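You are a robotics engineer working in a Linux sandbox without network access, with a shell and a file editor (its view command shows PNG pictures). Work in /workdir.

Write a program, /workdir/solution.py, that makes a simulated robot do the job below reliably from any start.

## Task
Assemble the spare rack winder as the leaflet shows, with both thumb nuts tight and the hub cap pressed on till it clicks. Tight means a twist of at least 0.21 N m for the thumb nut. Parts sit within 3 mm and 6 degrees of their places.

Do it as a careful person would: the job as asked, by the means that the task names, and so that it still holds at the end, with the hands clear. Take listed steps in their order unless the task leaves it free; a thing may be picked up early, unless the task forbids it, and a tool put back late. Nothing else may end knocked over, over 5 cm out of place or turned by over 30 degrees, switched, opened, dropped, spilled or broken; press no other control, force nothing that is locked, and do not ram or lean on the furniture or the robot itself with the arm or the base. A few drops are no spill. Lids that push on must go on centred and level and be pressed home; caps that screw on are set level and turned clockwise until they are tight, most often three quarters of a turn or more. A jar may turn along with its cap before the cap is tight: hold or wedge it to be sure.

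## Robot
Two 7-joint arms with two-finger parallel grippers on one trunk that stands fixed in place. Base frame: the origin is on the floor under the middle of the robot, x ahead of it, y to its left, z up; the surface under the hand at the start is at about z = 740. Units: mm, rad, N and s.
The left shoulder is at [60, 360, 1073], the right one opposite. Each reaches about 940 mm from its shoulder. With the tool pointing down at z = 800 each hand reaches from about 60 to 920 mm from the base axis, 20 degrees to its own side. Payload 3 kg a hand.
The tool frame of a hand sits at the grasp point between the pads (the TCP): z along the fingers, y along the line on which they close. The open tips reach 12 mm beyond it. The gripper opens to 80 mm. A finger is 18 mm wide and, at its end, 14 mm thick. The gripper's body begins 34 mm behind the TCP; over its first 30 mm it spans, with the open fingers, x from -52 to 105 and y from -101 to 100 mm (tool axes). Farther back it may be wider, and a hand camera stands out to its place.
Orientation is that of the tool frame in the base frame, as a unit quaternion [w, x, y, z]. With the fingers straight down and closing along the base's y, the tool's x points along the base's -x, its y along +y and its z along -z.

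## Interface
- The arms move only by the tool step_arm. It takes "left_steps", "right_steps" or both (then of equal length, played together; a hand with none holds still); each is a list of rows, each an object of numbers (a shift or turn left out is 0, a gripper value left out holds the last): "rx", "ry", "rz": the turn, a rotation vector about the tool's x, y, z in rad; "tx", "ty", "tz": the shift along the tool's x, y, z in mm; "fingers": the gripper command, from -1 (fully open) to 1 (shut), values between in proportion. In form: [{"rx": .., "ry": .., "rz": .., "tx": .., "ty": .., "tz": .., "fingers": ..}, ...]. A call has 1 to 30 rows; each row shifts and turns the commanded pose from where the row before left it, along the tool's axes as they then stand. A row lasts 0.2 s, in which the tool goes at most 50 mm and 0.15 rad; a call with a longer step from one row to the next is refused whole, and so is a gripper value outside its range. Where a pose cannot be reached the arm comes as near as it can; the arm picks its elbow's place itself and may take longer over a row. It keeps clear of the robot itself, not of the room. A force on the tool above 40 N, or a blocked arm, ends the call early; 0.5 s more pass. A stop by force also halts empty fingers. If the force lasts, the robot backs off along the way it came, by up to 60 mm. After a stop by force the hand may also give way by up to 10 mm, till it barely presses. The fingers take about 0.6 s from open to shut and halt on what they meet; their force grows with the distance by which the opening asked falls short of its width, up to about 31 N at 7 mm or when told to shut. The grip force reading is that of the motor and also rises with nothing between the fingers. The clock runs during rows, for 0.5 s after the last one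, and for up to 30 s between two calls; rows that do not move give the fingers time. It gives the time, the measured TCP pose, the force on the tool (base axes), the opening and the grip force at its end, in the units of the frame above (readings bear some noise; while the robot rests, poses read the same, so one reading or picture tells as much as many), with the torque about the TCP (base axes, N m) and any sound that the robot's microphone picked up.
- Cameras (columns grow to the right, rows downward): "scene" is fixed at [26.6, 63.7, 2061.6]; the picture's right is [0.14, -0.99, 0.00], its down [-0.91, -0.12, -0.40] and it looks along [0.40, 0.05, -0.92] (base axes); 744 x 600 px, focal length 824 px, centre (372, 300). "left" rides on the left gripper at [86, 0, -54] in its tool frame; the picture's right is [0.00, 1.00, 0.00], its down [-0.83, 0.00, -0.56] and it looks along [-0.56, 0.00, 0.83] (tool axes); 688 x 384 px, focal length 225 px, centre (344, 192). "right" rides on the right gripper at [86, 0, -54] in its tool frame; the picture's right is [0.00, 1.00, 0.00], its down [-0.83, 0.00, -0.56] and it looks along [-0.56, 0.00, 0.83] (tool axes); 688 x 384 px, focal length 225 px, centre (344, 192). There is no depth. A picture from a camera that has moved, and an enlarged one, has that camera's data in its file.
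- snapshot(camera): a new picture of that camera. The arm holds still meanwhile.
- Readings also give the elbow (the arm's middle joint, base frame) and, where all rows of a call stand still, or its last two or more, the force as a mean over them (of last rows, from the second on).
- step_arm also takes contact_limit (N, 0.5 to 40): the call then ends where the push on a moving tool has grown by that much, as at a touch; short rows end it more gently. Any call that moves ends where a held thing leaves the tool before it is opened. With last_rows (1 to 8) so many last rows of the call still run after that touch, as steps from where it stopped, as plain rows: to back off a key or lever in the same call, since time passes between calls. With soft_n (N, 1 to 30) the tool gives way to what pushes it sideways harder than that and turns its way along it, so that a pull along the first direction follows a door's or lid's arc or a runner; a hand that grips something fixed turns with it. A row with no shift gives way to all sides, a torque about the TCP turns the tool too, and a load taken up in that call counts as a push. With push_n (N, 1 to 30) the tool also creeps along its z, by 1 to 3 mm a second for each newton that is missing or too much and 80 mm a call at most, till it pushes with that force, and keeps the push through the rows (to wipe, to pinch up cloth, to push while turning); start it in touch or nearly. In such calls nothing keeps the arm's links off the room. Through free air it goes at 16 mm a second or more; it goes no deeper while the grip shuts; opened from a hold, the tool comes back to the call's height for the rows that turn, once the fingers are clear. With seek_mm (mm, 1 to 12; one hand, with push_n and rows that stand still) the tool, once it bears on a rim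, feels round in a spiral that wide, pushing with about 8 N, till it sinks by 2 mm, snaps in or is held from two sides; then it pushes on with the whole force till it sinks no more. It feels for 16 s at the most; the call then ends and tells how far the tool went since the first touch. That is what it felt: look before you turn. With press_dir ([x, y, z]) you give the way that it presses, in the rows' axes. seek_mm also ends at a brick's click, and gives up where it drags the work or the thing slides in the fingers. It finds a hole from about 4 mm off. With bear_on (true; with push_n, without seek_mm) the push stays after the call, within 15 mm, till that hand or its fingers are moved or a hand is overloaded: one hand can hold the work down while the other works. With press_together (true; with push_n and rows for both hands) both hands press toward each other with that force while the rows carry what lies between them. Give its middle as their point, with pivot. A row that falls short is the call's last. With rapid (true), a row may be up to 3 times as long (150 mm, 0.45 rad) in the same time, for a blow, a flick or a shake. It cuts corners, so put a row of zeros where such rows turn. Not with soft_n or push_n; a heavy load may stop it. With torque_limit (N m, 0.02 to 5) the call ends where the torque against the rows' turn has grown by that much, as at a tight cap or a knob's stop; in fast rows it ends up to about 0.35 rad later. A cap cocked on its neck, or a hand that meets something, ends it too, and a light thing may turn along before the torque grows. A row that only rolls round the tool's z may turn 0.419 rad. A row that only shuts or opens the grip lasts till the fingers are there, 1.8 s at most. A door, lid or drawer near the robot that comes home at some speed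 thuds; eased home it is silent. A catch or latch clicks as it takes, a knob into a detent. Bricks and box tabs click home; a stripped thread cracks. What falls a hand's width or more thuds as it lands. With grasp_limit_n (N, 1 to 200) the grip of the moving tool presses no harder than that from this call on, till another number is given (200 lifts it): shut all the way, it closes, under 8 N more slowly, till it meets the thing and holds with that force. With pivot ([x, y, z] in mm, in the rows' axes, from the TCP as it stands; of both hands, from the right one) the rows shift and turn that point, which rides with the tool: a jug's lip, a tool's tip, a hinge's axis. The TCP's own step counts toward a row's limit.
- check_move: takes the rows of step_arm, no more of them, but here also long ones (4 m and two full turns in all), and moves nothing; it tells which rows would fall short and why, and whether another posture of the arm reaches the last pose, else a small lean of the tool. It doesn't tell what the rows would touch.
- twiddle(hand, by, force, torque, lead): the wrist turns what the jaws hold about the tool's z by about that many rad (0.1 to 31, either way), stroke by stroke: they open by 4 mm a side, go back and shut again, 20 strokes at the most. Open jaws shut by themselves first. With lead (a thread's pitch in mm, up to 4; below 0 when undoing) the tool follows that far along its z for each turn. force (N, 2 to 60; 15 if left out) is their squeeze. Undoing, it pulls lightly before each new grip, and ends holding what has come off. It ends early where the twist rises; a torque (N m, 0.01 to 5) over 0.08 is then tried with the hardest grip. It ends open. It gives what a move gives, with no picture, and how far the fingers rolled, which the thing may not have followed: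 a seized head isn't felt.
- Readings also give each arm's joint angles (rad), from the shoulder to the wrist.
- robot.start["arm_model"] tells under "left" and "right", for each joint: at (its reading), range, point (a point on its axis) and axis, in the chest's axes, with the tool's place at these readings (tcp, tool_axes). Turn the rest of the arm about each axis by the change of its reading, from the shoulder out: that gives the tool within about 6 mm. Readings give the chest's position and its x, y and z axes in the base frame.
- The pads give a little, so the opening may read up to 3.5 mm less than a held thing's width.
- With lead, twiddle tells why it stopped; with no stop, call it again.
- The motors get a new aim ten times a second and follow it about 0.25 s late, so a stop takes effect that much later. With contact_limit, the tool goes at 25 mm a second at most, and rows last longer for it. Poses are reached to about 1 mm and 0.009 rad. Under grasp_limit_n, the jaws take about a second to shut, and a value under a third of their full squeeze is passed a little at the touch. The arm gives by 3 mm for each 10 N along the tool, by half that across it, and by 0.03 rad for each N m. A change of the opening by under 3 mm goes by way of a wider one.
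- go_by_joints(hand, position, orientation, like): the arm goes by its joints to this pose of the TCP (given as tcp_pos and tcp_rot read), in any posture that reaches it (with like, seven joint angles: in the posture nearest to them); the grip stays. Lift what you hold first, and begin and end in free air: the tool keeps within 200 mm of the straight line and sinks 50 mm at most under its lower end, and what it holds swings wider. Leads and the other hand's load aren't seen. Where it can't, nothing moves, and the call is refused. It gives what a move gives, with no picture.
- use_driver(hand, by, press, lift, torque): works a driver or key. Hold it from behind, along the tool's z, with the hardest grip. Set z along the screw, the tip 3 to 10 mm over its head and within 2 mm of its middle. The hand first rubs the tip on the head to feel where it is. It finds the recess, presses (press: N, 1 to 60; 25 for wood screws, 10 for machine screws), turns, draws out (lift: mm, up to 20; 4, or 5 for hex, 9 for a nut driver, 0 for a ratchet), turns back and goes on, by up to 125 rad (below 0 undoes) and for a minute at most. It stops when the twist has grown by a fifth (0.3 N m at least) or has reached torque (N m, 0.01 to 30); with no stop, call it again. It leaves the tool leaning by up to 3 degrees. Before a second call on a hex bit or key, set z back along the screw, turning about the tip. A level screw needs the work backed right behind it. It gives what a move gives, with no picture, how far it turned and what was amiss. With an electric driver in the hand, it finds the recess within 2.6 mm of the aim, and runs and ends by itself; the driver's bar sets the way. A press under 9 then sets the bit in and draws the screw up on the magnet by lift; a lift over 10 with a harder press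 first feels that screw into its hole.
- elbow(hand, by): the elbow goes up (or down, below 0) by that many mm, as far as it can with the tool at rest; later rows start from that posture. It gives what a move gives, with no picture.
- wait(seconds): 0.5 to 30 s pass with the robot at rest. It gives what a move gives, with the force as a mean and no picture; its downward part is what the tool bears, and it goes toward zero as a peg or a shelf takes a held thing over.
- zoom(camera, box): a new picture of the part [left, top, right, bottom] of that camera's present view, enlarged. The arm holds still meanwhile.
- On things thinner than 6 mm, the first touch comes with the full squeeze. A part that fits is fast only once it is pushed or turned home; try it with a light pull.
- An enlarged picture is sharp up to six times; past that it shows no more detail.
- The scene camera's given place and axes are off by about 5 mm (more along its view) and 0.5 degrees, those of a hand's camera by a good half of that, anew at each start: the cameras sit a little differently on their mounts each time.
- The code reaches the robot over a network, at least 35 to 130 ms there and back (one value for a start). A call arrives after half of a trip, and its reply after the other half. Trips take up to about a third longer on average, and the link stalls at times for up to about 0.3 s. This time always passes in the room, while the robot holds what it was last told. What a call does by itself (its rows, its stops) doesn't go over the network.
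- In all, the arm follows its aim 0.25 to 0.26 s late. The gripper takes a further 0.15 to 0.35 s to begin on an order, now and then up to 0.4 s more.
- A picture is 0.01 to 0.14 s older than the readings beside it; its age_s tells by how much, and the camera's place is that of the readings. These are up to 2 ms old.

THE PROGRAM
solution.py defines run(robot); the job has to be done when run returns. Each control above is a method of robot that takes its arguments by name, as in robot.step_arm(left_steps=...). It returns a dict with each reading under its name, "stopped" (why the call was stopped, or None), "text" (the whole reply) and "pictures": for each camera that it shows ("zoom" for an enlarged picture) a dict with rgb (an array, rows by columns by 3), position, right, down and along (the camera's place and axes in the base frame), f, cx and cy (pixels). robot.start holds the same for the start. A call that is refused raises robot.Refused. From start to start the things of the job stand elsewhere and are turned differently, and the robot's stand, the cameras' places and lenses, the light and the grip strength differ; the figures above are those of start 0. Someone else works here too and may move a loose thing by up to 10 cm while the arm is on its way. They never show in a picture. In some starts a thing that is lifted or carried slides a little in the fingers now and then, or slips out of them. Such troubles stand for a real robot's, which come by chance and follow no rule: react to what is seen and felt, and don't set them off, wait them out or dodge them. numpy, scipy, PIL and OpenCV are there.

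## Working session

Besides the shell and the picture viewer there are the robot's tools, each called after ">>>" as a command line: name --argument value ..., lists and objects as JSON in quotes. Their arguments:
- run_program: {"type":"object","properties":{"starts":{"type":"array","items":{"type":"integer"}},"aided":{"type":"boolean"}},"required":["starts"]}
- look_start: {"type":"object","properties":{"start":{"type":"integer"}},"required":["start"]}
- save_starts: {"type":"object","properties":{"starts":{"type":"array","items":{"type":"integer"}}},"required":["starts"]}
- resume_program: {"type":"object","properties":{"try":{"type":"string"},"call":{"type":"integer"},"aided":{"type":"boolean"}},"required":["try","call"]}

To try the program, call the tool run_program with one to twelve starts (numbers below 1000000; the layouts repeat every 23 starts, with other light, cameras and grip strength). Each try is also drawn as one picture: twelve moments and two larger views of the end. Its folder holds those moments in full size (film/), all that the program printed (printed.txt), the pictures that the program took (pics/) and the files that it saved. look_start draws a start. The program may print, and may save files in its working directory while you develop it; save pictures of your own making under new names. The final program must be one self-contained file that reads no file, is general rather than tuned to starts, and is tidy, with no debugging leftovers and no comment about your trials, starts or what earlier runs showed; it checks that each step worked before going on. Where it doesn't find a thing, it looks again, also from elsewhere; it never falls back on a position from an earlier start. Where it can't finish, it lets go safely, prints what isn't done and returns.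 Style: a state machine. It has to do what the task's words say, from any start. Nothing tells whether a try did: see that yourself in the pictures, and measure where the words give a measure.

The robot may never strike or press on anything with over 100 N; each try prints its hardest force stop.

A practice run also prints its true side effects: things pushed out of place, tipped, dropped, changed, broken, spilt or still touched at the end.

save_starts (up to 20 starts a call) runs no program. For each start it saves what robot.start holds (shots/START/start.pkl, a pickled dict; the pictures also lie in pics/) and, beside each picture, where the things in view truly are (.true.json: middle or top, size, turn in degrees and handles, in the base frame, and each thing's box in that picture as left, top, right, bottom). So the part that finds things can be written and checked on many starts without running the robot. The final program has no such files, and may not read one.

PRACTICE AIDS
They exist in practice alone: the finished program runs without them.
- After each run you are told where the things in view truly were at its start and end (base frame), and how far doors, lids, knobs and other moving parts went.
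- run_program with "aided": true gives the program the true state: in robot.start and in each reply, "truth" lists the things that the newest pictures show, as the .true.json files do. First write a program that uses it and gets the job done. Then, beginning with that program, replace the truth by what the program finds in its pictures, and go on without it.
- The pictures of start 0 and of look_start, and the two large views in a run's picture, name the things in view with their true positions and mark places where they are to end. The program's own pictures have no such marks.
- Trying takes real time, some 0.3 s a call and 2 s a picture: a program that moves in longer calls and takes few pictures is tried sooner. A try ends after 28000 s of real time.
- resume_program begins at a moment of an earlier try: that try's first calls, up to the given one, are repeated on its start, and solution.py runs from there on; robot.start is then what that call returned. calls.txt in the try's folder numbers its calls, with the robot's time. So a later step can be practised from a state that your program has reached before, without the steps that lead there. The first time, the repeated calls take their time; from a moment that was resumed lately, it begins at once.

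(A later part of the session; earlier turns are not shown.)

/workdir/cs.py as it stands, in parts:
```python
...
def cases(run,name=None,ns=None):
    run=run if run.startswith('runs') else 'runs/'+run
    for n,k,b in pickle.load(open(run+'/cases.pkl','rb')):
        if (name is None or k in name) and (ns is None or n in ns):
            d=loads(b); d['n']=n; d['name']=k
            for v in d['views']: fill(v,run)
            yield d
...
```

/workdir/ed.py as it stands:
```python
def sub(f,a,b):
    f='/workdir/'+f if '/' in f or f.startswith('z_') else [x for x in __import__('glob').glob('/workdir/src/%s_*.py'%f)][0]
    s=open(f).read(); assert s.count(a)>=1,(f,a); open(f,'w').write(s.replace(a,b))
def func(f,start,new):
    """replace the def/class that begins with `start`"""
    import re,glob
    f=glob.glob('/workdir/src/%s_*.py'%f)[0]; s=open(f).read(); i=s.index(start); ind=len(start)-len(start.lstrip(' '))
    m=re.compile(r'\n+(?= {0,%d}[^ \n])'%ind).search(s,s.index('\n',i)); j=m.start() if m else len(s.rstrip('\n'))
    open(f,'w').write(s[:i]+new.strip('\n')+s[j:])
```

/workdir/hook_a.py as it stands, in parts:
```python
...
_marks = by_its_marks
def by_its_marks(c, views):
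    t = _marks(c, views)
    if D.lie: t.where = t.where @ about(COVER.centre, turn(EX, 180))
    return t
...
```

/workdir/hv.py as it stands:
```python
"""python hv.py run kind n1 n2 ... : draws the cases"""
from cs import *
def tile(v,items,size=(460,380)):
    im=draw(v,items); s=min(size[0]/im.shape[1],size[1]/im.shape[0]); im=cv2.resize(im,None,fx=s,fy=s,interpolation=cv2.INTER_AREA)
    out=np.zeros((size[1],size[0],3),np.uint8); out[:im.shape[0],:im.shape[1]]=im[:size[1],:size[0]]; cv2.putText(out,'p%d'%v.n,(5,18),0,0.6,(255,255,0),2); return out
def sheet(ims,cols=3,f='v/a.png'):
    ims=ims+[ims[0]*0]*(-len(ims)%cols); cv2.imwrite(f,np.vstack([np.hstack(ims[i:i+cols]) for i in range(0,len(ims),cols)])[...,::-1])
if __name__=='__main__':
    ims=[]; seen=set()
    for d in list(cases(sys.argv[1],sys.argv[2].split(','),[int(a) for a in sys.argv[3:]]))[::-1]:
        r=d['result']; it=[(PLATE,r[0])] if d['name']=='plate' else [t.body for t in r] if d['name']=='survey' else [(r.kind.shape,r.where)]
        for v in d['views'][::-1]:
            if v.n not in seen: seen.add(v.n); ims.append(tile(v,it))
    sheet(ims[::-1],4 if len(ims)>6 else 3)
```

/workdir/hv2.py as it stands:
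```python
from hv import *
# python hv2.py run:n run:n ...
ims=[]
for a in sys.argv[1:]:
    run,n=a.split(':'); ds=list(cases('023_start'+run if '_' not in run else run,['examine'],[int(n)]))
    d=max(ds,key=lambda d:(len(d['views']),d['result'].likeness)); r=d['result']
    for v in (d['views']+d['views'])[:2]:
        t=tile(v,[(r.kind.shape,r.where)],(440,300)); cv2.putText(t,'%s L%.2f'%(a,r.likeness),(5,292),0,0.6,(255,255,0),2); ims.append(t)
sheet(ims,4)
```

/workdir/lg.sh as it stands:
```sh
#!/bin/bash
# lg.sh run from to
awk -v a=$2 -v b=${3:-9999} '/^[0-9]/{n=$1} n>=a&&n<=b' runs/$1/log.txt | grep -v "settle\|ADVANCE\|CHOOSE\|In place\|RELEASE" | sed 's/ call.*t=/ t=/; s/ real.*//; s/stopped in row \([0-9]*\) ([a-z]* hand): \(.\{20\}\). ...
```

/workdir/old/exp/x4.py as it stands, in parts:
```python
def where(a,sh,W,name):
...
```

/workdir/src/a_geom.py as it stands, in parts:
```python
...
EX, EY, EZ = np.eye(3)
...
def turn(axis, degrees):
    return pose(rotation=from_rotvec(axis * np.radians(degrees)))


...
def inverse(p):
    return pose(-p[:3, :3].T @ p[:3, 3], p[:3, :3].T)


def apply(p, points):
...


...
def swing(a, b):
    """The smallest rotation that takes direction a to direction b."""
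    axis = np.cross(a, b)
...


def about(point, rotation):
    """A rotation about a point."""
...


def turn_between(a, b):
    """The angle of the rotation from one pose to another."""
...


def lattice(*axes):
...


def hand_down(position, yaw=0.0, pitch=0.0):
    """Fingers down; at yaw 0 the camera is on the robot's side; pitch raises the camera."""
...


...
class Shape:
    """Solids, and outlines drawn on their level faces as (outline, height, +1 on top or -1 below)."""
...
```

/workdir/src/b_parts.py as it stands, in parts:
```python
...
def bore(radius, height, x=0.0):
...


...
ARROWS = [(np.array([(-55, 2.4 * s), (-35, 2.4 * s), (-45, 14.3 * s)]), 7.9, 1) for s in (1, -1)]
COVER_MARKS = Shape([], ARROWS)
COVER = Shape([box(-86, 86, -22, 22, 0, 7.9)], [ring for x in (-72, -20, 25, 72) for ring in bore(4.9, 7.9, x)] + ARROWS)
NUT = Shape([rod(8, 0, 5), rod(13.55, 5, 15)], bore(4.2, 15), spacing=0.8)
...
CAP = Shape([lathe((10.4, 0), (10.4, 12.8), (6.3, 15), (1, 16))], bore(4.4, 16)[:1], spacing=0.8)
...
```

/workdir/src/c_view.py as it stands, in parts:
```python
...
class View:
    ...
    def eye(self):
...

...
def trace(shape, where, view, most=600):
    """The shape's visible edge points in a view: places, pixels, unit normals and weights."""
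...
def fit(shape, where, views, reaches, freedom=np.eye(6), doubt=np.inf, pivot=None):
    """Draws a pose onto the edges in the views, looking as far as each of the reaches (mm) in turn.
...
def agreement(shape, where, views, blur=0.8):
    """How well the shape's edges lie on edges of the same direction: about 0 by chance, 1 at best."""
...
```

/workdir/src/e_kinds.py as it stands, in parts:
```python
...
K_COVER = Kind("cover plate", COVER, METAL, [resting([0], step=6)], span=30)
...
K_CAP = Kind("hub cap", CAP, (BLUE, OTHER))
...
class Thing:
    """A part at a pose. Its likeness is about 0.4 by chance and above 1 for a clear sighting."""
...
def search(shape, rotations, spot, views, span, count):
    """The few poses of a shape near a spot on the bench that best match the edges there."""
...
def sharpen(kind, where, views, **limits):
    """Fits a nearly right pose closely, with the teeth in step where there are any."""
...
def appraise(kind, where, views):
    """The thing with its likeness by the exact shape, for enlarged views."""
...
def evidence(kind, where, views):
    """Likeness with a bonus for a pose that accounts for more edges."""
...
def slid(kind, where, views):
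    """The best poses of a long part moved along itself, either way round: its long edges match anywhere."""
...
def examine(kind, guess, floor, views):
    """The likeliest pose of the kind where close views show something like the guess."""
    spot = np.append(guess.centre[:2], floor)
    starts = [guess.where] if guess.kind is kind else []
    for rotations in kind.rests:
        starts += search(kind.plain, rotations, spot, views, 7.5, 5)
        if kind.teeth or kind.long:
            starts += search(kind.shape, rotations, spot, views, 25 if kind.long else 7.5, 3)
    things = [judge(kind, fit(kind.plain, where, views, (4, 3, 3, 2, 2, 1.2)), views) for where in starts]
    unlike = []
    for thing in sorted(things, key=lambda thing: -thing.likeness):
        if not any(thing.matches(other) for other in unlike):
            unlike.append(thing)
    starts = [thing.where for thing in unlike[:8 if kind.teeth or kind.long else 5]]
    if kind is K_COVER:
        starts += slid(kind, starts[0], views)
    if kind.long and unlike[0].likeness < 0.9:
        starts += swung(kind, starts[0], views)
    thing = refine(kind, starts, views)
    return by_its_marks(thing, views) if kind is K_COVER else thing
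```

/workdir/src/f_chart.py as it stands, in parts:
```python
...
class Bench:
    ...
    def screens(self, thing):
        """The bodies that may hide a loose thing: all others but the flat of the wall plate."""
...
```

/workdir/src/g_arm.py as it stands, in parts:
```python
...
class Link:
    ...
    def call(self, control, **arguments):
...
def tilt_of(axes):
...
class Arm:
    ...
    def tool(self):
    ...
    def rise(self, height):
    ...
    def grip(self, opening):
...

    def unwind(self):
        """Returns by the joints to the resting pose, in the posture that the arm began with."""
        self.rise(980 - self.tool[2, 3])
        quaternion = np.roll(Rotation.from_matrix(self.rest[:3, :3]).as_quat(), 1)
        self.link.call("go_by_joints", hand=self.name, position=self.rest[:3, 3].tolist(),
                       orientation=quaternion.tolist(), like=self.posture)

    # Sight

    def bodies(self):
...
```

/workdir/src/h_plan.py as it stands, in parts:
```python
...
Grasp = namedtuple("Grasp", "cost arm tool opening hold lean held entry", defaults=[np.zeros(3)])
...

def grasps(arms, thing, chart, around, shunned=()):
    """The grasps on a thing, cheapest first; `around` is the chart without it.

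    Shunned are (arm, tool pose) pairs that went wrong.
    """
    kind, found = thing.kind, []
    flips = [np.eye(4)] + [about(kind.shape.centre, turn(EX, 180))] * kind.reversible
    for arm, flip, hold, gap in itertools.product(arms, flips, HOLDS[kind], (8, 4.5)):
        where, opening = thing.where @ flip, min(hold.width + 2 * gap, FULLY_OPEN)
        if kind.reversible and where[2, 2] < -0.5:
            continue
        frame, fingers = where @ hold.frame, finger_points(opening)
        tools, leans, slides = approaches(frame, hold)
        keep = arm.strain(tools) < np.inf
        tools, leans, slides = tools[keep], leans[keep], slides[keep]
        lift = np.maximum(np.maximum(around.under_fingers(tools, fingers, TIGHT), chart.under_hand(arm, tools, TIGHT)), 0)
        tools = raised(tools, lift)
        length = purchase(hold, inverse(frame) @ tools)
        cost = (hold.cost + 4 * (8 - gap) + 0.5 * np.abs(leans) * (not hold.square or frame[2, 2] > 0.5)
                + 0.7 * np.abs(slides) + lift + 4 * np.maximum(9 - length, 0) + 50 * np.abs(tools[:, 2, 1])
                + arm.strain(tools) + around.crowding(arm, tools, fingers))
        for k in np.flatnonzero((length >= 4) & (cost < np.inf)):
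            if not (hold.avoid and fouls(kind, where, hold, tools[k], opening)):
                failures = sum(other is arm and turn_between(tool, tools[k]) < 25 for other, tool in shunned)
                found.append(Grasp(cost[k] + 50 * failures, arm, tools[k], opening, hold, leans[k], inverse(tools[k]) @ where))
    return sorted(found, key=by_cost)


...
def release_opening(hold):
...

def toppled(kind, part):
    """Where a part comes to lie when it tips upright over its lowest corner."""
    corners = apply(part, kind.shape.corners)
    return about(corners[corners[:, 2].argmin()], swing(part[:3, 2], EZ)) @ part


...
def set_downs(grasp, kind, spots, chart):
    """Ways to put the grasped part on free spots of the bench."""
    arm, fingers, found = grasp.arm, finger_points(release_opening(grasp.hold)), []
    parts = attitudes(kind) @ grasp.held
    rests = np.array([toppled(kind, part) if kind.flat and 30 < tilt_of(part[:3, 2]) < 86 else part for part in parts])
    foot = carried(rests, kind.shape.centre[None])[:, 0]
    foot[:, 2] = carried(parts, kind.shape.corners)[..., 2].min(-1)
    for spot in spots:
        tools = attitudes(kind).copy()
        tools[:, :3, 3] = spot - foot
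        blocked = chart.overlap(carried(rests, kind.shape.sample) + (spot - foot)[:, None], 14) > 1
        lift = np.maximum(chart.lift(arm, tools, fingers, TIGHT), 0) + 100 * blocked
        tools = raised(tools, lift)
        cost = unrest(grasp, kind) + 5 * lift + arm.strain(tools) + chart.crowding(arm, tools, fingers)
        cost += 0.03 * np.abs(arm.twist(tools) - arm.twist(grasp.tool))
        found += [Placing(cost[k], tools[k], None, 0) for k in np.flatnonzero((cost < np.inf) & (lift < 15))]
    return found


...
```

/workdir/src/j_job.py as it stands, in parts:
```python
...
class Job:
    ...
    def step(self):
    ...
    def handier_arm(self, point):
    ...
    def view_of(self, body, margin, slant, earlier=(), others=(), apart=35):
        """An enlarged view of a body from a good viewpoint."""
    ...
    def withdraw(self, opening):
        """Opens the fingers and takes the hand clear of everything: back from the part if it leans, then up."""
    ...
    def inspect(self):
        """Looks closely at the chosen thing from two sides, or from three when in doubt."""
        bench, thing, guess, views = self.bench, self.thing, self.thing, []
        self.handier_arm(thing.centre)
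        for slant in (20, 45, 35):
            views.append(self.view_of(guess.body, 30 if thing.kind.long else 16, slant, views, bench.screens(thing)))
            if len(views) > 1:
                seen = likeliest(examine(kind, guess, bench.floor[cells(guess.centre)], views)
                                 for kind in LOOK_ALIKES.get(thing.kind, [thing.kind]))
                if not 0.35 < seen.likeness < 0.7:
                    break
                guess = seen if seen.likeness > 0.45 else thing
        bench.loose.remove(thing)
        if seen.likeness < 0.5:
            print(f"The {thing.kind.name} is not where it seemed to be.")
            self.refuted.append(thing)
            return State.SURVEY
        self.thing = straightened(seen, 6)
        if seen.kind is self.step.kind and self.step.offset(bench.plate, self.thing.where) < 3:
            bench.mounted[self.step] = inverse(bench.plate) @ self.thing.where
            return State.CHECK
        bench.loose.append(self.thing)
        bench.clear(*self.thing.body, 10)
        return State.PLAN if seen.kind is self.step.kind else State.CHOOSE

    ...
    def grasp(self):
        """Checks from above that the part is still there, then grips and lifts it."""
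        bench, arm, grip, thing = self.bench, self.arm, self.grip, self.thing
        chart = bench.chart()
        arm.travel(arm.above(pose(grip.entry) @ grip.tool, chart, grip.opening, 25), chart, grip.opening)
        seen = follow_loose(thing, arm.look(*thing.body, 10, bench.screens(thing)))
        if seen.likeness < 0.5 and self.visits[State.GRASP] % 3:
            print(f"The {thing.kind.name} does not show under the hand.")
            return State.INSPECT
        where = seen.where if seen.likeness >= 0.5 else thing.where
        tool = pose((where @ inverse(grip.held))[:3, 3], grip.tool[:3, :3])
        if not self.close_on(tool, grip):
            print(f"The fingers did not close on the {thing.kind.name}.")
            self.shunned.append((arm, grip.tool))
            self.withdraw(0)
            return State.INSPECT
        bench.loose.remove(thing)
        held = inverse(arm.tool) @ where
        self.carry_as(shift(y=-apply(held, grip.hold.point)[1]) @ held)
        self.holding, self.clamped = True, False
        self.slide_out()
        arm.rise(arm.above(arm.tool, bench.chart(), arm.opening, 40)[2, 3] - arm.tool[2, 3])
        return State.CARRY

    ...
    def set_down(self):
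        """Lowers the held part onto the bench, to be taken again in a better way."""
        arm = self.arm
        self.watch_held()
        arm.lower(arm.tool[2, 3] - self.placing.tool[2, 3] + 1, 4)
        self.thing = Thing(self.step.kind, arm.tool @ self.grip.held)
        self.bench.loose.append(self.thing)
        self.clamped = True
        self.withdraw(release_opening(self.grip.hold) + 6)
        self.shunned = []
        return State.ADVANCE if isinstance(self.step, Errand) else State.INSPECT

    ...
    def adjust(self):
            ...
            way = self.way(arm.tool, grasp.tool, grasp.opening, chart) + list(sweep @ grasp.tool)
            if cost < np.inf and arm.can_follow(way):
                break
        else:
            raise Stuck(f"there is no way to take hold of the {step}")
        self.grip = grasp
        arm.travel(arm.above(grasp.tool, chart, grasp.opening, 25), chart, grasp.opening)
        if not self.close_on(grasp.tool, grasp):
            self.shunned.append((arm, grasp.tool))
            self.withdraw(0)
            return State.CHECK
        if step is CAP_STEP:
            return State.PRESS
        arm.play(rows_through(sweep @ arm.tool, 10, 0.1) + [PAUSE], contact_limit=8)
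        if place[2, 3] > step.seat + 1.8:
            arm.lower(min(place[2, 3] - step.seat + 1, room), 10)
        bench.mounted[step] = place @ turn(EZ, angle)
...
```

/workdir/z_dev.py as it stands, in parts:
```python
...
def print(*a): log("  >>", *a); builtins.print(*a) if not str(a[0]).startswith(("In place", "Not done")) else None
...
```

```bash
cd /workdir && W=200 ./lg.sh 025_start9 4 62 | cut -c1-200 | grep -v "settle\|loose p" | head -120
```

```text
 SCRIPT (-45, -20) (50, 20)
5 INSPECT [thumb nut to a free spot] t=99
 examine p53 thumb nut [ 755.6 -178.4 748.6] t[-0.3 -1.2] y1.7 off 0.9 L1.08
 examine p53 small gear [ 757.2 -168.7 754.2] t84 y-10.1 off 4.3 L0.47
6 PLAN [thumb nut to a free spot] t=121
 grasp right c10 lean12 op43 h0 [ 754. -178. 766.] tilt12 tw74 st617 
7 GRASP [thumb nut to a free spot] t=121
 stop: r5 the force on the too [ 753.5 -177.4 778.3] [ 0.4 -0.1 0.2]
 >> The fingers did not close on the thumb nut.
8 INSPECT [thumb nut to a free spot] t=149
 examine p66 thumb nut [ 754.9 -178.8 749. ] t[ 0.6 -0.3] y-3.2 off 0.7 L1.04
 examine p66 small gear [ 754.9 -171.5 760.7] t94 y12.4 off 4.9 L0.43
9 PLAN [thumb nut to a free spot] t=154
 grasp right c10 lean-12 op43 h0 [ 755. -180. 766.] tilt12 tw52 st641 
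10 GRASP [thumb nut to a free spot] t=154
 stop: r6 the force on the too [ 756.2 -180.7 778.6] [ 0.3 -0.4 0.3]
 >> The fingers did not close on the thumb nut.
11 INSPECT [thumb nut to a free spot] t=175
 examine p76 thumb nut [ 755.1 -178.5 748.5] t[-0.5 -0.2] y0.6 off 0.6 L1.05
 examine p76 small gear [ 747.6 -175.1 758.8] t96 y81.4 off 2.1 L0.48
12 PLAN [thumb nut to a free spot] t=180
 grasp right c10 lean-12 op43 h0 [ 754. -178. 766.] tilt12 tw-101 st614 
13 GRASP [thumb nut to a free spot] t=180
 stop: r5 the force on the too [ 754.9 -177.6 779. ] [ 0.7 -0.6 0.1]
 >> The fingers did not close on the thumb nut.
14 INSPECT [thumb nut to a free spot] t=206
 examine p86 thumb nut [ 755. -178.8 749.2] t[-0.3 -0. ] y1.2 off 0.7 L1.09
 examine p86 small gear [ 745.4 -173.9 759.3] t90 y62.5 off 3.3 L0.51
15 PLAN [thumb nut to a free spot] t=212
16 MAKE_ROOM [thumb nut to a free spot] t=212
 >> The thumb nut is pushed to where it can be gripped.
 stop: r11 the force on the too [ 754.4 -173. 764.6] [ 1.1 -0.3 -0.3]
17 INSPECT [thumb nut to a free spot] t=245
 examine p98 thumb nut [ 757.1 -147. 752. ] t91 y-168.2 off 5.9 L1.12
 examine p98 small gear [ 754.6 -151.3 753.7] t94 y-172.7 off 4.0 L0.48
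18 PLAN [thumb nut to a free spot] t=250
 grasp right c102 lean-96 op36 h0 [ 759. -137. 762.] tilt16 tw30 st701 
19 GRASP [thumb nut to a free spot] t=250
20 CARRY [thumb nut to a free spot] t=275
 held p109 d [-0.1 -0.2 -0.6] r [-0.1 0.3 -0. ] L1.04 op25.3
 placing c209 [700. 19. 784.] tilt0 tw-16 st660 part [694.2 8.4 773.3] t97 y-58.7
21 SET_DOWN [thumb nut to a free spot] t=283
 held p112 d [ 0.3 -0.1 -0.2] r [-0.1 0. 0.1] L1.07 op25.3
24 INSPECT [hub cap to a free spot] t=290
 examine p119 hub cap [ 697.5 -211.2 749.2] t[-1.1 -0. ] y-3.6 off 1.2 L1.31
25 PLAN [hub cap to a free spot] t=296
26 MAKE_ROOM [hub cap to a free spot] t=296
 >> The hub cap is pushed to where it can be gripped.
27 INSPECT [hub cap to a free spot] t=331
 examine p130 hub cap [ 726.3 -136.3 747.6] t48 y-91.4 off 11.8 L1.30
28 PLAN [hub cap to a free spot] t=337
29 MAKE_ROOM [hub cap to a free spot] t=337
 >> The hub cap is pushed to where it can be gripped.
 stop: r5 the force on the too [ 711.6 -141.6 773.4] [-1.2 0.6 2.3]
30 INSPECT [hub cap to a free spot] t=364
 examine p141 hub cap [ 729.8 -146.6 756.7] t130 y-92.4 off 8.3 L1.27
31 PLAN [hub cap to a free spot] t=371
32 MAKE_ROOM [hub cap to a free spot] t=371
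 >> The hub cap is pushed to where it can be gripped.
 stop: r5 the force on the too [ 716.2 -140.8 773.2] [ 0.4 -0.3 0.6]
33 INSPECT [hub cap to a free spot] t=395
 examine p151 hub cap [ 738.4 -147.4 755.8] t120 y-94.9 off 5.5 L1.20
34 PLAN [hub cap to a free spot] t=401
 grasp right c124 lean162 op37 h0 [ 737. -145. 764.] tilt42 tw-120 st660 
35 GRASP [hub cap to a free spot] t=401
36 CARRY [hub cap to a free spot] t=416
 held p158 d [ 1.6 0. -0.9] r [-0.4 1. 0.1] L1.15 op20.3
 >> carry: there is nowhere to put the hub cap
37 RECOVER [hub cap to a free spot] t=416
38 CARRY [hub cap to a free spot] t=426
 held p163 d [-0.5 0. 0.3] r [ 0.3 -0.3 0.1] L1.14 op20.3
 >> carry: there is nowhere to put the hub cap
39 RECOVER [hub cap to a free spot] t=426
40 CARRY [hub cap to a free spot] t=431
 held p167 d [ 0. 0. -0.] r [ 0. -0. 0.] L1.14 op20.3
 >> carry: there is nowhere to put the hub cap
41 RECOVER [hub cap to a free spot] t=431
42 CARRY [hub cap to a free spot] t=437
 held p171 d [-0. 0. 0.] r [ 0.1 -0. 0.1] L1.14 op20.3
 >> carry: there is nowhere to put the hub cap
43 RECOVER [hub cap to a free spot] t=437
44 CARRY [hub cap to a free spot] t=442
 held p175 d [-0. -0. 0.] r [ 0.1 -0.1 0. ] L1.13 op20.3
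 >> carry: there is nowhere to put the hub cap
45 RECOVER [hub cap to a free spot] t=442
46 CARRY [hub cap to a free spot] t=447
 held p179 d [ 0. 0. -0.] r [-0. 0.1 0. ] L1.14 op20.3
 >> carry: there is nowhere to put the hub cap
47 RECOVER [hub cap to a free spot] t=447
48 CARRY [hub cap to a free spot] t=453
 held p183 d [ 0. -0. -0.] r [ 0. -0. 0.] L1.14 op20.3
 >> carry: there is nowhere to put the hub cap
49 RECOVER [hub cap to a free spot] t=453
50 CARRY [hub cap to a free spot] t=458
 held p187 d [-0. 0. 0.] r [-0. -0. 0.] L1.14 op20.3
 >> carry: there is nowhere to put the hub cap
51 RECOVER [hub cap to a free spot] t=458
52 CARRY [hub cap to a free spot] t=464
 held p191 d [ 0. -0. -0.] r [-0. -0. 0.] L1.13 op20.3
 >> carry: there is nowhere to put the hub cap
53 RECOVER [hub cap to a free spot] t=464
54 CARRY [hub cap to a free spot] t=469
 held p195 d [-0. 0. 0.] r [0. 0. 0.] L1.14 op20.3
 >> carry: there is nowhere to put the hub cap
55 RECOVER [hub cap to a free spot] t=469
56 CARRY [hub cap to a free spot] t=475
 held p199 d [ 0. -0. -0.] r [ 0.1 -0. 0.1] L1.12 op20.3
 >> carry: there is nowhere to put the hub cap
57 RECOVER [hub cap to a free spot] t=475
58 CARRY [hub cap to a free spot] t=480
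 held p203 d [ 0. 0. -0.] r [-0. -0. 0.1] L1.14 op20.3
 >> carry: there is nowhere to put the hub cap
59 RECOVER [hub cap to a free spot] t=480
60 CARRY [hub cap to a free spot] t=486
 held p207 d [-0. -0. 0.] r [ 0. -0. 0.1] L1.13 op20.3
 >> carry: there is nowhere to put the hub cap
61 RECOVER [hub cap to a free spot] t=486
62 CARRY [hub cap to a free spot] t=491
 held p211 d [-0. 0. 0.] r [0.1 0. 0. ] L1.14 op20.3
 >> carry: there is nowhere to put the hub cap
```

```bash
cd /workdir && export OMP_NUM_THREADS=1 && python hv2.py 025_start9:5 025_start9:14 025_start9:24 025_start9:27 025_start2:41 025_start1:41; ls -d runs/0[12]*_start{9,124,32,55} 2>/dev/null
```

```text
runs/020_start9
runs/021_start9
runs/023_start9
runs/025_start9
```

View /workdir/v/a.png

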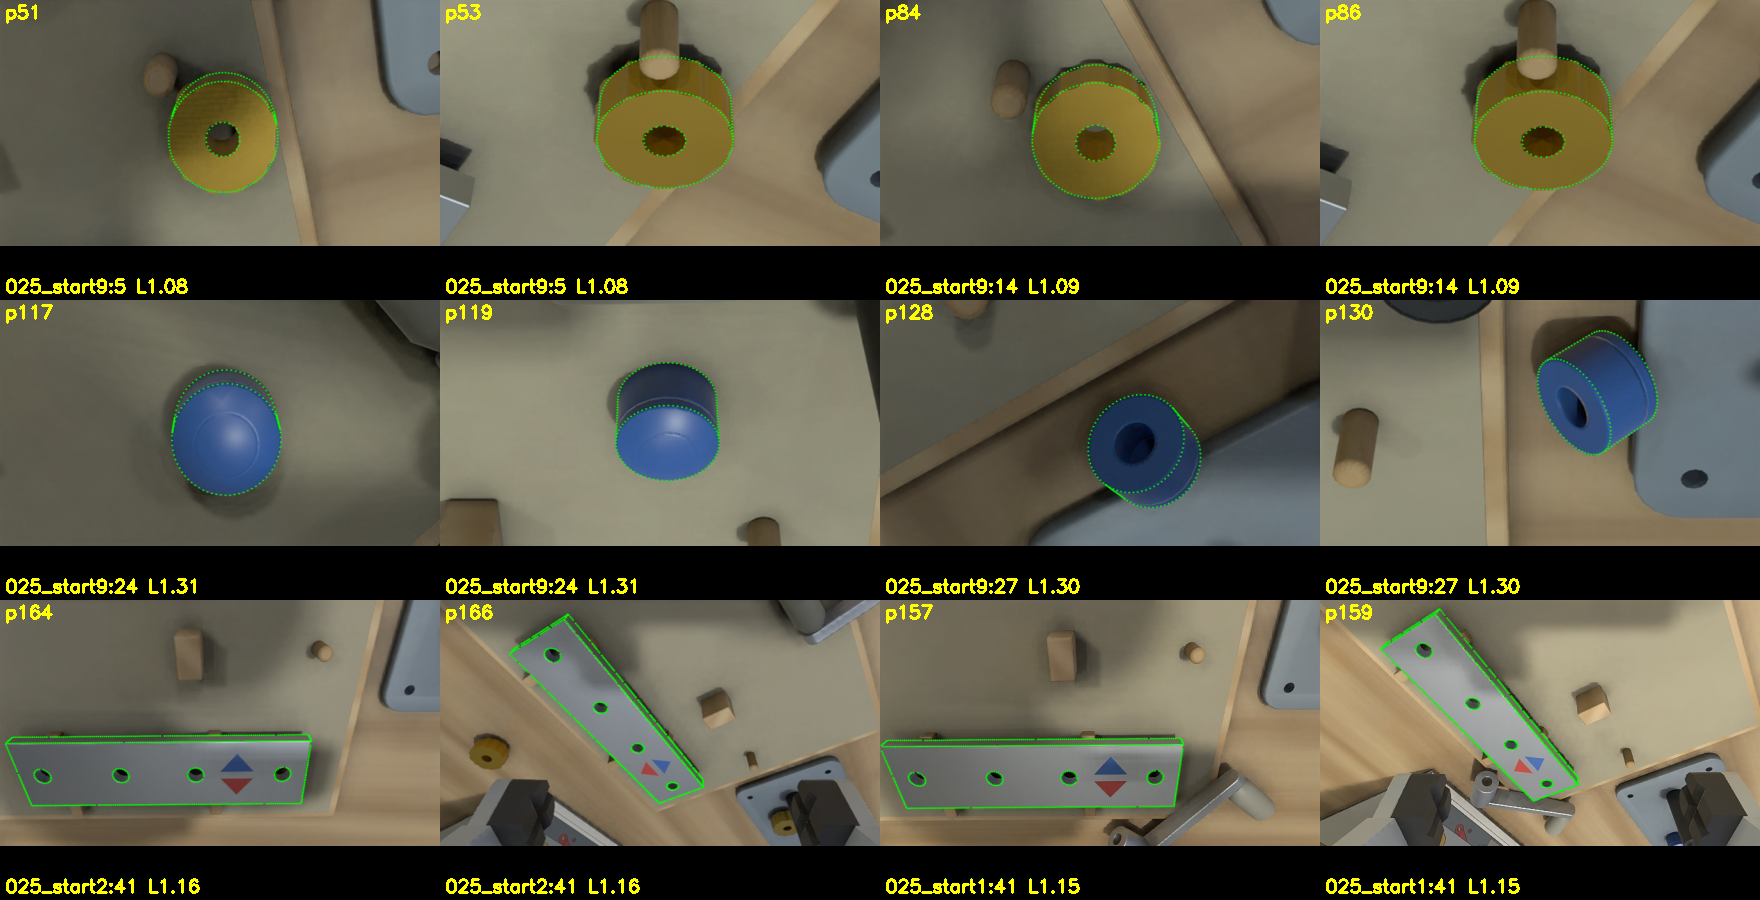

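```bash
cd /workdir && cat src/d_find.py
```

```text
# --------------------------------------------------------------------------
# Maps of the bench, made from several views
# --------------------------------------------------------------------------

CELL = 2.0
MAP_CORNER, MAP_SIZE = np.array([250.0, -700.0]), (400, 700)
BOARD_TOP = TABLE + 9


def cells(points):
    """Row and column of the map cells under the points."""
    index = ((points[..., :2] - MAP_CORNER) / CELL).astype(int)
    return np.clip(index[..., 0], 0, MAP_SIZE[0] - 1), np.clip(index[..., 1], 0, MAP_SIZE[1] - 1)


def cell_middles(rows, columns):
    return MAP_CORNER + CELL * (np.stack([rows, columns], -1) + 0.5)


def out_of_reach():
    middles = cell_middles(*np.indices(MAP_SIZE))
    return np.hypot(middles[..., 0] - 60, np.abs(middles[..., 1]) - 360) > 915


def disc(radius):
    reach = int(radius / CELL + 0.5)
    return cv2.getStructuringElement(cv2.MORPH_ELLIPSE, (2 * reach + 1, 2 * reach + 1))


def level_to_picture(view, z):
    """The homography from map (column, row) at a height to a view's pixel indices."""
    x0, y0 = MAP_CORNER + CELL / 2
    level = np.array([[0, CELL, x0], [CELL, 0, y0], [0, 0, z], [0, 0, 1]])
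    lens = np.array([[view.f, 0, view.middle[0] - 0.5], [0, view.f, view.middle[1] - 0.5], [0, 0, 1]])
    return lens @ inverse(view.pose)[:3] @ level


def on_level(view, label, z):
    """A view's labels as they fall on the map at a height."""
    return cv2.warpPerspective(label, level_to_picture(view, z), MAP_SIZE[::-1], borderValue=UNSEEN,
                               flags=cv2.INTER_NEAREST | cv2.WARP_INVERSE_MAP)


class Scan:
    """What views show of the bench. Space is free where one sees the bare bench through it."""

    def __init__(self, views):
        self.views = views
        boards = self.find_boards()
        self.floor = np.where(cv2.dilate(boards, disc(6)) > 0, BOARD_TOP, TABLE).astype(np.float32)
        rims = cv2.morphologyEx(boards, cv2.MORPH_GRADIENT, disc(10)) > 0
        self.labels = [self.label(view, np.where(rims, EDGE, boards).astype(np.uint8)) for view in views]
        self.heights, self.bare = self.carve()
        covered = np.uint8(~self.bare)
        size = int(84 / CELL) | 1
        wide = cv2.morphologyEx(np.pad(covered, size, constant_values=1), cv2.MORPH_OPEN, np.ones((size, size)))
        wide = wide[size:-size, size:-size]
        self.furniture = (cv2.dilate(wide, disc(8)) & cv2.dilate(covered, disc(2))) > 0
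        self.fringe = cv2.dilate(wide, disc(16)) > 0
        self.slices = np.array([self.slice(TABLE + z) for z in (7, 13, 19)])

    @staticmethod
    def label(view, surface):
        """The view's materials. Those of the bench count only in wide patches where the surface has them."""
        label = view.materials().copy()
        due = cv2.warpPerspective(surface, level_to_picture(view, BOARD_TOP), tuple(view.size), flags=cv2.INTER_NEAREST)
        bare = np.uint8((label <= GREEN) & ((label == due) | (due == EDGE)))
        _, patch, stats, _ = cv2.connectedComponentsWithStats(cv2.erode(bare, np.ones((5, 5))))
        wide = np.uint8((patch > 0) & (stats[patch, cv2.CC_STAT_AREA] > 500))
        label[(label <= GREEN) & (cv2.dilate(wide, np.ones((3, 3))) == 0)] = EDGE
        return label

    def slice(self, z):
        return np.array([on_level(view, label, z) for view, label in zip(self.views, self.labels)])

    def find_boards(self):
        """A map of the bench's material: wood, or that of a parts board."""
        votes = np.array([on_level(view, view.materials(), BOARD_TOP) for view in self.views])
        boards = np.zeros(MAP_SIZE, np.uint8)
        for material in (BEIGE, GREEN):
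            mask = np.uint8((votes == material).sum(0) > 0.6 * (votes != UNSEEN).sum(0))
            outlines = cv2.findContours(cv2.morphologyEx(mask, cv2.MORPH_OPEN, disc(5)),
                                        cv2.RETR_EXTERNAL, cv2.CHAIN_APPROX_SIMPLE)[0]
            outline = max(outlines, key=cv2.contourArea, default=None)
            if outline is not None and cv2.contourArea(outline) * CELL ** 2 > 120 ** 2:
                cv2.fillConvexPoly(boards, np.int32(cv2.boxPoints(cv2.minAreaRect(outline)).round()), material)
        return boards

    def carve(self):
        """The height of each cell, and whether it is bare. What is too tall to see over is taken to lean back."""
        heights = np.full(MAP_SIZE, np.nan, np.float32)
        for z in TABLE + np.r_[4:64:6, 64:240:12]:
            labels = self.slice(z)
            free = (labels <= GREEN).any(0) & (z > self.floor)
            heights[free & np.isnan(heights)] = z
        heights[np.isnan(heights)] = z
        bare = heights < self.floor + 6
        rows = np.arange(MAP_SIZE[0])[:, None]
        front = np.maximum.accumulate(np.where(bare, rows, -1), 0)
        leaning = np.minimum(heights, TABLE + 15 + 1.5 * CELL * (rows - front))
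        heights = np.where(bare | (front < 0), self.floor, np.where(heights > TABLE + 70, leaning, heights))
        return cv2.medianBlur(heights.astype(np.float32), 3), bare

    def share(self, materials):
        """Per cell, the share of the views that see one of the materials just above the bench."""
        hits = np.isin(self.slices, materials).sum(1)
        seen = (self.slices != UNSEEN).sum(1)
        return np.where(seen >= 2, hits / np.maximum(seen, 1), 0).max(0).astype(np.float32)


def footprint(shape, where, margin=0):
    mask = np.zeros(MAP_SIZE, np.uint8)
    for solid in shape.solids:
        cv2.fillConvexPoly(mask, cv2.convexHull(np.int32(np.column_stack(cells(apply(where, solid.corners))[::-1]))), 1)
    return cv2.dilate(mask, disc(margin)) > 0
```

```bash
cd /workdir && export OMP_NUM_THREADS=1 && cp -r src old/src_025 && grep -n "shunned" src/*.py | cut -c1-170 && python - <<'E'
from ed import *
# 1. where a leant flat part comes to lie
func('h','def toppled(','''
def at_rest(kind, part):
    """Where a part comes to lie when it is let go: a flat one that leans tips upright over its lowest corner."""
    if not (kind.flat and 30 < tilt_of(part[:3, 2]) < 86):
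        return part
    corners = apply(part, kind.shape.corners)
    return about(corners[corners[:, 2].argmin()], swing(part[:3, 2], EZ)) @ part
''')
sub('h','''    rests = np.array([toppled(kind, part) if kind.flat and 30 < tilt_of(part[:3, 2]) < 86 else part for part in parts])''',
'''    rests = np.array([at_rest(kind, part) for part in parts])''')
sub('j','''        self.thing = Thing(self.step.kind, arm.tool @ self.grip.held)
        self.bench.loose.append(self.thing)
        self.clamped = True
        self.withdraw(release_opening(self.grip.hold) + 6)
''','''        self.thing = Thing(self.step.kind, arm.tool @ self.grip.held)
        self.bench.loose.append(self.thing)
        self.clamped = True
        self.withdraw(release_opening(self.grip.hold) + 6)
        self.thing.where = at_rest(self.thing.kind, self.thing.where)
''')
# 2. look again when the thing was not well inside the picture
sub('j','''            views.append(self.view_of(guess.body, 30 if thing.kind.long else 16, slant, views, bench.screens(thing)))
''','''            views.append(self.view_of(guess.body, margin, slant, views, bench.screens(thing)))
''')
sub('j','''        self.handier_arm(thing.centre)
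        for slant in (20, 45, 35):''','''        margin = 30 if thing.kind.long else 16
        self.handier_arm(thing.centre)
        for slant in (20, 45, 35):''')
sub('j','''                if not 0.35 < seen.likeness < 0.7:
                    break
''','''                framed = np.linalg.norm(seen.centre - guess.centre) < margin
                if seen.likeness < 0.35 or seen.likeness > 0.7 and framed:
                    break
''')
# 3. a load is not taken out to the bench's edge
func('g','    def unwind(','''
    def unwind(self):
        """Returns by the joints to the posture that the arm began with: at rest, or with a load over the bench."""
        goal = hand_down((470, 200 * self.side, 1020)) if len(self.load) else self.rest
        self.rise(980 - self.tool[2, 3])
        quaternion = np.roll(Rotation.from_matrix(goal[:3, :3]).as_quat(), 1)
        self.link.call("go_by_joints", hand=self.name, position=goal[:3, 3].tolist(),
                       orientation=quaternion.tolist(), like=self.posture)
''')
# 4. shunned grasps
sub('h','''def grasps(arms, thing, chart, around, shunned=()):
    """The grasps on a thing, cheapest first; `around` is the chart without it.

    Shunned are (arm, tool pose) pairs that went wrong.
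    """
''','''def kinship(grasp, other):
    """1 for a grasp that turns the same hand much as another does, and 1 more if the fingertips stand much alike."""
    tips, others = (apply(g.tool, lattice([0], (-g.opening / 2 - 7, g.opening / 2 + 7), [8])) for g in (grasp, other))
    apart = min(np.linalg.norm(tips - pair, axis=1).max() for pair in (others, others[::-1]))
    return int(grasp.arm is other.arm and turn_between(grasp.tool, other.tool) < 25) + int(apart < 20)


def grasps(arms, thing, chart, around, shunned=()):
    """The grasps on a thing, cheapest first; `around` is the chart without it. Shunned grasps went wrong before."""
''')
sub('h','''                failures = sum(other is arm and turn_between(tool, tools[k]) < 25 for other, tool in shunned)
                found.append(Grasp(cost[k] + 50 * failures, arm, tools[k], opening, hold, leans[k], inverse(tools[k]) @ where))
''','''                grasp = Grasp(cost[k], arm, tools[k], opening, hold, leans[k], inverse(tools[k]) @ where)
                found.append(grasp._replace(cost=grasp.cost + 35 * sum(kinship(grasp, other) for other in shunned)))
''')
sub('j','self.shunned.append((arm, grip.tool))','self.shunned.append(grip)')
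sub('j','self.shunned.append((arm, grasp.tool))','self.shunned.append(grasp)')
# 5. the flipped pose is tried too
sub('e','''    if kind is K_COVER:
        starts += slid(kind, starts[0], views)
''','''    if kind.round and not kind.reversible:
        starts.append(fit(kind.plain, starts[0] @ about(kind.shape.centre, turn(EX, 180)), views, (3, 2, 2, 1.2)))
    if kind is K_COVER:
        starts += slid(kind, starts[0], views)
''')
E
(python x1.py "k is K_CAP" runs/025_start9 runs/025_start13 runs/023_start{0,1,3,4,9,11,16,19} runs/021_start{4,19} 2>&1 | cut -c1-130 | head -70)
```

```text
src/h_plan.py:133:def grasps(arms, thing, chart, around, shunned=()):
src/h_plan.py:156:                failures = sum(other is arm and turn_between(tool, tools[k]) < 25 for other, tool in shunned)
src/h_plan.py:161:def sliding_grasps(arms, thing, bench, shunned):
src/h_plan.py:165:    for grasp in grasps(arms, thing, Cavern(bench.ground, bodies + [thing.body]), cavern, shunned)[:300]:
src/j_job.py:33:        self.shunned, self.refuted, self.pushed = [], [], []
src/j_job.py:317:        if len(self.shunned) >= 3:
src/j_job.py:321:            options = grasps(self.arms, thing, chart, bench.chart(without=[thing]), self.shunned)
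src/j_job.py:323:                          for grasp in options or sliding_grasps(self.arms, thing, bench, self.shunned)), key=by_cost)
src/j_job.py:341:        self.shunned = []
src/j_job.py:382:            self.shunned.append((arm, grip.tool))
src/j_job.py:416:        self.shunned = []
src/j_job.py:537:        candidates = grasps(self.arms, thing, chart, around, self.shunned)
src/j_job.py:553:            self.shunned.append((arm, grasp.tool))
025_start9 24 2 hub cap (guess hub cap)  L 1.31 -> 1.31 tilt 1 -> 1 moved 0.0  2.1s
025_start9 27 2 hub cap (guess hub cap)  L 1.30 -> 1.30 tilt 48 -> 48 moved 0.0  2.5s
025_start9 30 2 hub cap (guess hub cap)  L 1.27 -> 1.27 tilt 130 -> 130 moved 0.0  1.9s
025_start9 33 2 hub cap (guess hub cap)  L 1.20 -> 1.20 tilt 120 -> 120 moved 0.0  1.9s
025_start13 12 2 hub cap (guess hub cap)  L 1.32 -> 1.32 tilt 1 -> 1 moved 0.0  1.9s
025_start13 110 2 hub cap (guess hub cap)  L 1.23 -> 1.23 tilt 1 -> 1 moved 0.0  2.1s
025_start13 115 2 hub cap (guess hub cap)  L 1.22 -> 1.22 tilt 0 -> 0 moved 0.0  2.3s
023_start1 267 2 hub cap (guess hub cap)  L 1.32 -> 1.32 tilt 1 -> 1 moved 0.0  1.7s
023_start1 275 2 hub cap (guess hub cap)  L 1.14 -> 1.14 tilt 1 -> 1 moved 0.0  2.4s
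023_start1 283 2 hub cap (guess hub cap)  L 1.34 -> 1.34 tilt 1 -> 1 moved 0.0  2.0s
Traceback (most recent call last):
  File "/workdir/x1.py", line 10, in <module>
    for d in cases(r,['examine']):
             ~~~~~^^^^^^^^^^^^^^^
  File "/workdir/cs.py", line 20, in cases
    for n,k,b in pickle.load(open(run+'/cases.pkl','rb')):
                             ~~~~^^^^^^^^^^^^^^^^^^^^^^^
FileNotFoundError: [Errno 2] No such file or directory: 'runs/023_start4/cases.pkl'
```

```bash
cd /workdir && export OMP_NUM_THREADS=1 && cat > x2.py <<'E'
from hv import *
d=list(cases('025_start9',['examine'],[27]))[0]; r=d['result']; V=d['views']
print(r.where, r.centre)
ims=[]
for w in (r.where, fit(CAP, r.where@about(CAP.centre,turn(EX,180)),V,(3,2,2,1.2))):
    w=sharpen(K_CAP,w,V); print(tilt_of(w[:3,2]),appraise(K_CAP,w,V).likeness,evidence(K_CAP,w,V))
    ims+=[tile(v,[(CAP,w)],(440,300)) for v in V]
sheet(ims,4)
E
python x2.py
```

```text
[[  -0.02    1.     -0.01  726.33]
 [  -0.67   -0.02   -0.74 -136.33]
 [  -0.74   -0.01    0.67  747.64]
 [   0.      0.      0.      1.  ]] [ 726.27 -142.28  752.98]
48.08347302859988 1.2972097610101516 2.956586960257328
131.41652656065654 1.0761678795607827 2.8029536516916935
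```

View /workdir/v/a.png

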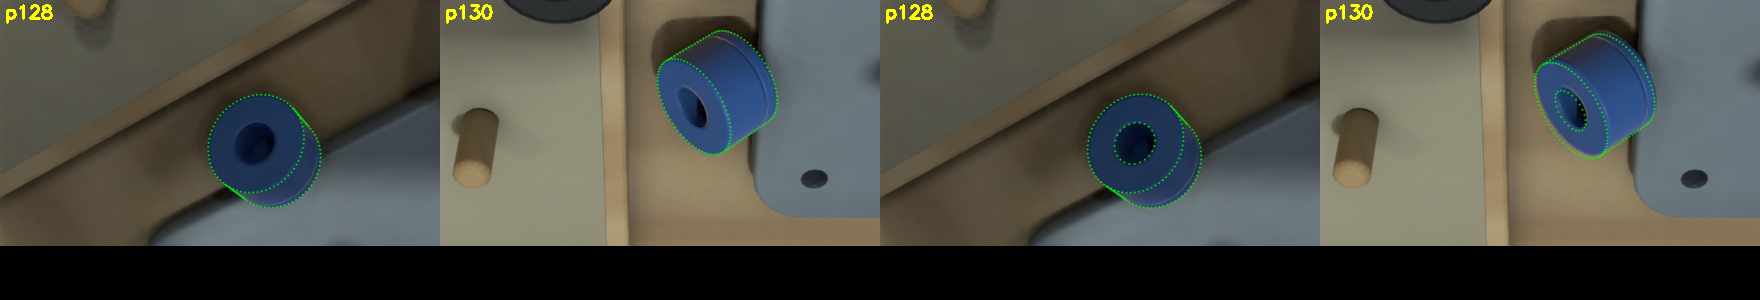

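```bash
cd /workdir && export OMP_NUM_THREADS=1 && sed -n '/^class Shape/,$p' src/a_geom.py && python - <<'E'
from ed import *
sub('e','''    if kind.round and not kind.reversible:
        starts.append(fit(kind.plain, starts[0] @ about(kind.shape.centre, turn(EX, 180)), views, (3, 2, 2, 1.2)))
''','')
func('e','def by_its_marks(','''
# For parts whose outline is much the same either way round: the marks on one face, and the moves to the other ways.
MARKS = {K_COVER: (Shape([], ARROWS), [about(COVER.centre, turn(axis, 180)) for axis in (EX, EZ)]),
         K_CAP: (Shape([], bore(4.4, 16)[:1]), [about(6.4 * EZ, turn(EX, 180))])}


def by_its_marks(thing, views):
    """The thing with its marks on the face where they show, or else on the face that is out of sight."""
    marks, moves = MARKS[thing.kind]

    def shown(where):
        seeing = [view for view in views if len(trace(marks, where, view)[0]) > 0.3 * len(marks.points)]
        return max((agreement(marks, where, [view], 1.5) for view in seeing), default=0.2)

    return appraise(thing.kind, max([thing.where] + [thing.where @ move for move in moves], key=shown), views)
''')
sub('e','return by_its_marks(thing, views) if kind is K_COVER else thing','return by_its_marks(thing, views) if kind in MARKS else thing')
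sub('b','COVER_MARKS = Shape([], ARROWS)\n','')
E
cat > x3.py <<'E'
from hv import *
import os
for r in sorted(glob.glob('runs/02[0-5]_start*')):
    if not os.path.exists(r+'/cases.pkl'): continue
    try:
      for d in cases(r,['examine']):
        if d['kind'] is not K_CAP: continue
        o=d['result']; V=d['views']; marks,moves=MARKS[K_CAP]
        s=[[round(float(agreement(marks,w,[v],1.5)),2) for v in V if len(trace(marks,w,v)[0])>0.3*len(marks.points)] for w in (o.where,o.where@moves[0])]
        n=by_its_marks(o,V)
        print(r[5:],d['n'],'L%.2f t%.0f'%(o.likeness,tilt_of(o.where[:3,2])),s,'FLIP L%.2f'%n.likeness if n.where is not o.where else '',flush=True)
    except Exception as e: print(r,repr(e)[:80])
E
python x3.py 2>&1 | awk '{print}' | cut -c1-110 | column -c 230 | head -70
```

```text
class Shape:
    """Solids, and outlines drawn on their level faces as (outline, height, +1 on top or -1 below)."""

    def __init__(self, solids, marks=(), spacing=1.2):
        self.solids = solids
        self.corners = np.vstack([s.corners for s in solids] or [at_height(outline, z) for outline, z, _ in marks])
        self.centre = (self.corners.min(0) + self.corners.max(0)) / 2
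        self.radius = np.linalg.norm(self.corners - self.centre, axis=1).max()
        edges = [s.edges() for s in solids]
        for outline, z, side in marks:
            ring = at_height(outline, z)
            normal = np.broadcast_to(side * EZ, ring.shape)
            edges.append([ring, np.roll(ring, -1, 0), normal, normal])
        start, end, n1, n2 = (np.vstack(column) for column in zip(*edges))
        length = np.linalg.norm(end - start, axis=1)
        count = np.maximum(1, np.round(length / spacing)).astype(int)
        edge = np.repeat(np.arange(len(start)), count)
        along = np.concatenate([(np.arange(n) + 0.5) / n for n in count])
        bend = (n1 * n2).sum(1)
        points = start[edge] + along[:, None] * (end - start)[edge]
        keep = np.ones(len(points), bool)
        for s in solids:
            keep &= (points @ s.planes[:, :3].T + s.planes[:, 3]).max(1) > -0.1
        edge, self.points = edge[keep], points[keep]
        self.tangents = unit(end - start)[edge]
        self.n1, self.n2 = n1[edge], n2[edge]
        self.sharp = ((bend < 0.8) | (np.abs(n1[:, 2]) + np.abs(n2[:, 2]) == 2))[edge]
        self.weights = (length / count / spacing)[edge]
        self.sample = self.points[::len(self.points) // 150 + 1]

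    def hides(self, points, eye):
        """Which of the points (own axes) lie behind this shape as seen from the eye."""
        hidden = np.zeros(len(points), bool)
        for s in self.solids:
            outside = points @ s.planes[:, :3].T + (s.planes[:, 3] + 0.15)
            rate = (eye - points) @ s.planes[:, :3].T
            t = -outside / np.where(np.abs(rate) < 1e-9, 1e-9, rate)
            enter = np.where(rate < 0, t, 0).max(1)
            leave = np.where(rate >= 0, t, 1).min(1)
            hidden |= np.maximum(enter, 0) < leave
        return hidden

    def visible(self, eye, most=2000):
        """Indices of the edge points that show from the eye (own axes), thinned to a number."""
        sight = eye - self.points
        f1, f2 = (np.einsum("ij,ij->i", n, sight) > 0 for n in (self.n1, self.n2))
        index = np.flatnonzero((f1 != f2) | (self.sharp & f1))
        if len(index) > most:
            index = index[np.argsort(index * 0.618034 % 1)[:most]]
        return index[~self.hides(self.points[index], eye)]bash: column: command not found
```

```bash
cd /workdir && export OMP_NUM_THREADS=1 && python x3.py > o1.txt 2>&1; wc -l o1.txt; grep -v " t[0-5] " o1.txt | cut -c1-110; echo; grep " t[0-5] " o1.txt | python -c "
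import sys,re
L=list(sys.stdin); print(len(L),sum('FLIP' in l for l in L)); print(sorted(max(eval(re.search(r'\[\[.*\]\]',l).group(0))[1] or [0]) for l in L)[-12:])"
```

```text
125 o1.txt
020_start19 143 L1.20 t86 [[0.66], [0.09]] 
021_start4 149 L1.22 t179 [[0.47, 0.63], []] 
021_start4 154 L1.13 t84 [[0.63, 0.56], []] 
022_start116 226 L1.27 t179 [[0.68, 0.7], []] 
022_start116 231 L1.17 t89 [[0.62, 0.59], []] 
022_start134 158 L1.17 t88 [[0.63], [0.06]] 
024_start20 84 L1.23 t85 [[], [0.07, 0.06]] 
024_start20 87 L1.24 t84 [[], [0.49, 0.01]] FLIP L1.06
024_start20 90 L0.11 t62 [[0.72], [-0.01]] 
024_start20 93 L1.26 t85 [[], [0.02, 0.07]] 
024_start20 96 L1.25 t178 [[0.66, 0.66], []] 
025_start2 73 L1.14 t9 [[], [0.03]] 
025_start2 78 L1.10 t8 [[], [0.02]] 
025_start4 12 L1.25 t146 [[0.62, 0.7], []] 
025_start4 80 L1.07 t84 [[0.61], []] 
025_start9 27 L1.30 t48 [[], [0.6, 0.57]] FLIP L1.28
025_start9 30 L1.27 t130 [[0.57, 0.65], []] 
025_start9 33 L1.20 t120 [[0.51, 0.62], []] 

107 5
[0.16, 0.16, 0.17, 0.18, 0.18, 0.19, 0.19, 0.2, 0.2, 0.21, 0.22, 0.26]
```

```bash
cd /workdir && export OMP_NUM_THREADS=1 && python hv2.py 024_start20:84 024_start20:87 024_start20:93 025_start2:73; cat > x4.py <<'E'
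from hv import *
import os
vals=[]
for r in sorted(glob.glob('runs/02[2-5]_start*')):
    if not os.path.exists(r+'/cases.pkl'): continue
    try:
      k=0
      for d in cases(r,['examine']):
        if d['kind'] is not K_COVER or d['result'].likeness<0.9: continue
        k+=1
        if k>5: break
        o=d['result']; V=d['views']; marks,moves=MARKS[K_COVER]
        s=[max([round(float(agreement(marks,w,[v],1.5)),2) for v in V if len(trace(marks,w,v)[0])>0.3*len(marks.points)],default=-1) for w in [o.where@a@b for a in (np.eye(4),moves[0]) for b in (np.eye(4),moves[1])]]
        vals+=[x for x in s if x>-1]
    except Exception as e: print(r,repr(e)[:80])
print(np.histogram(vals,np.arange(-0.2,1,0.05))[0]); print(np.arange(-0.2,1,0.05))
E
python x4.py
```

```text
[  0   0   1   4 124   4   0   0   0   0   0   0   0   0   0   1   0  21  52  13   0   0   0]
[-0.2  -0.15 -0.1  -0.05 -0.    0.05  0.1   0.15  0.2   0.25  0.3   0.35  0.4   0.45  0.5   0.55  0.6   0.65  0.7   0.75  0.8   0.85  0.9   0.95]
```

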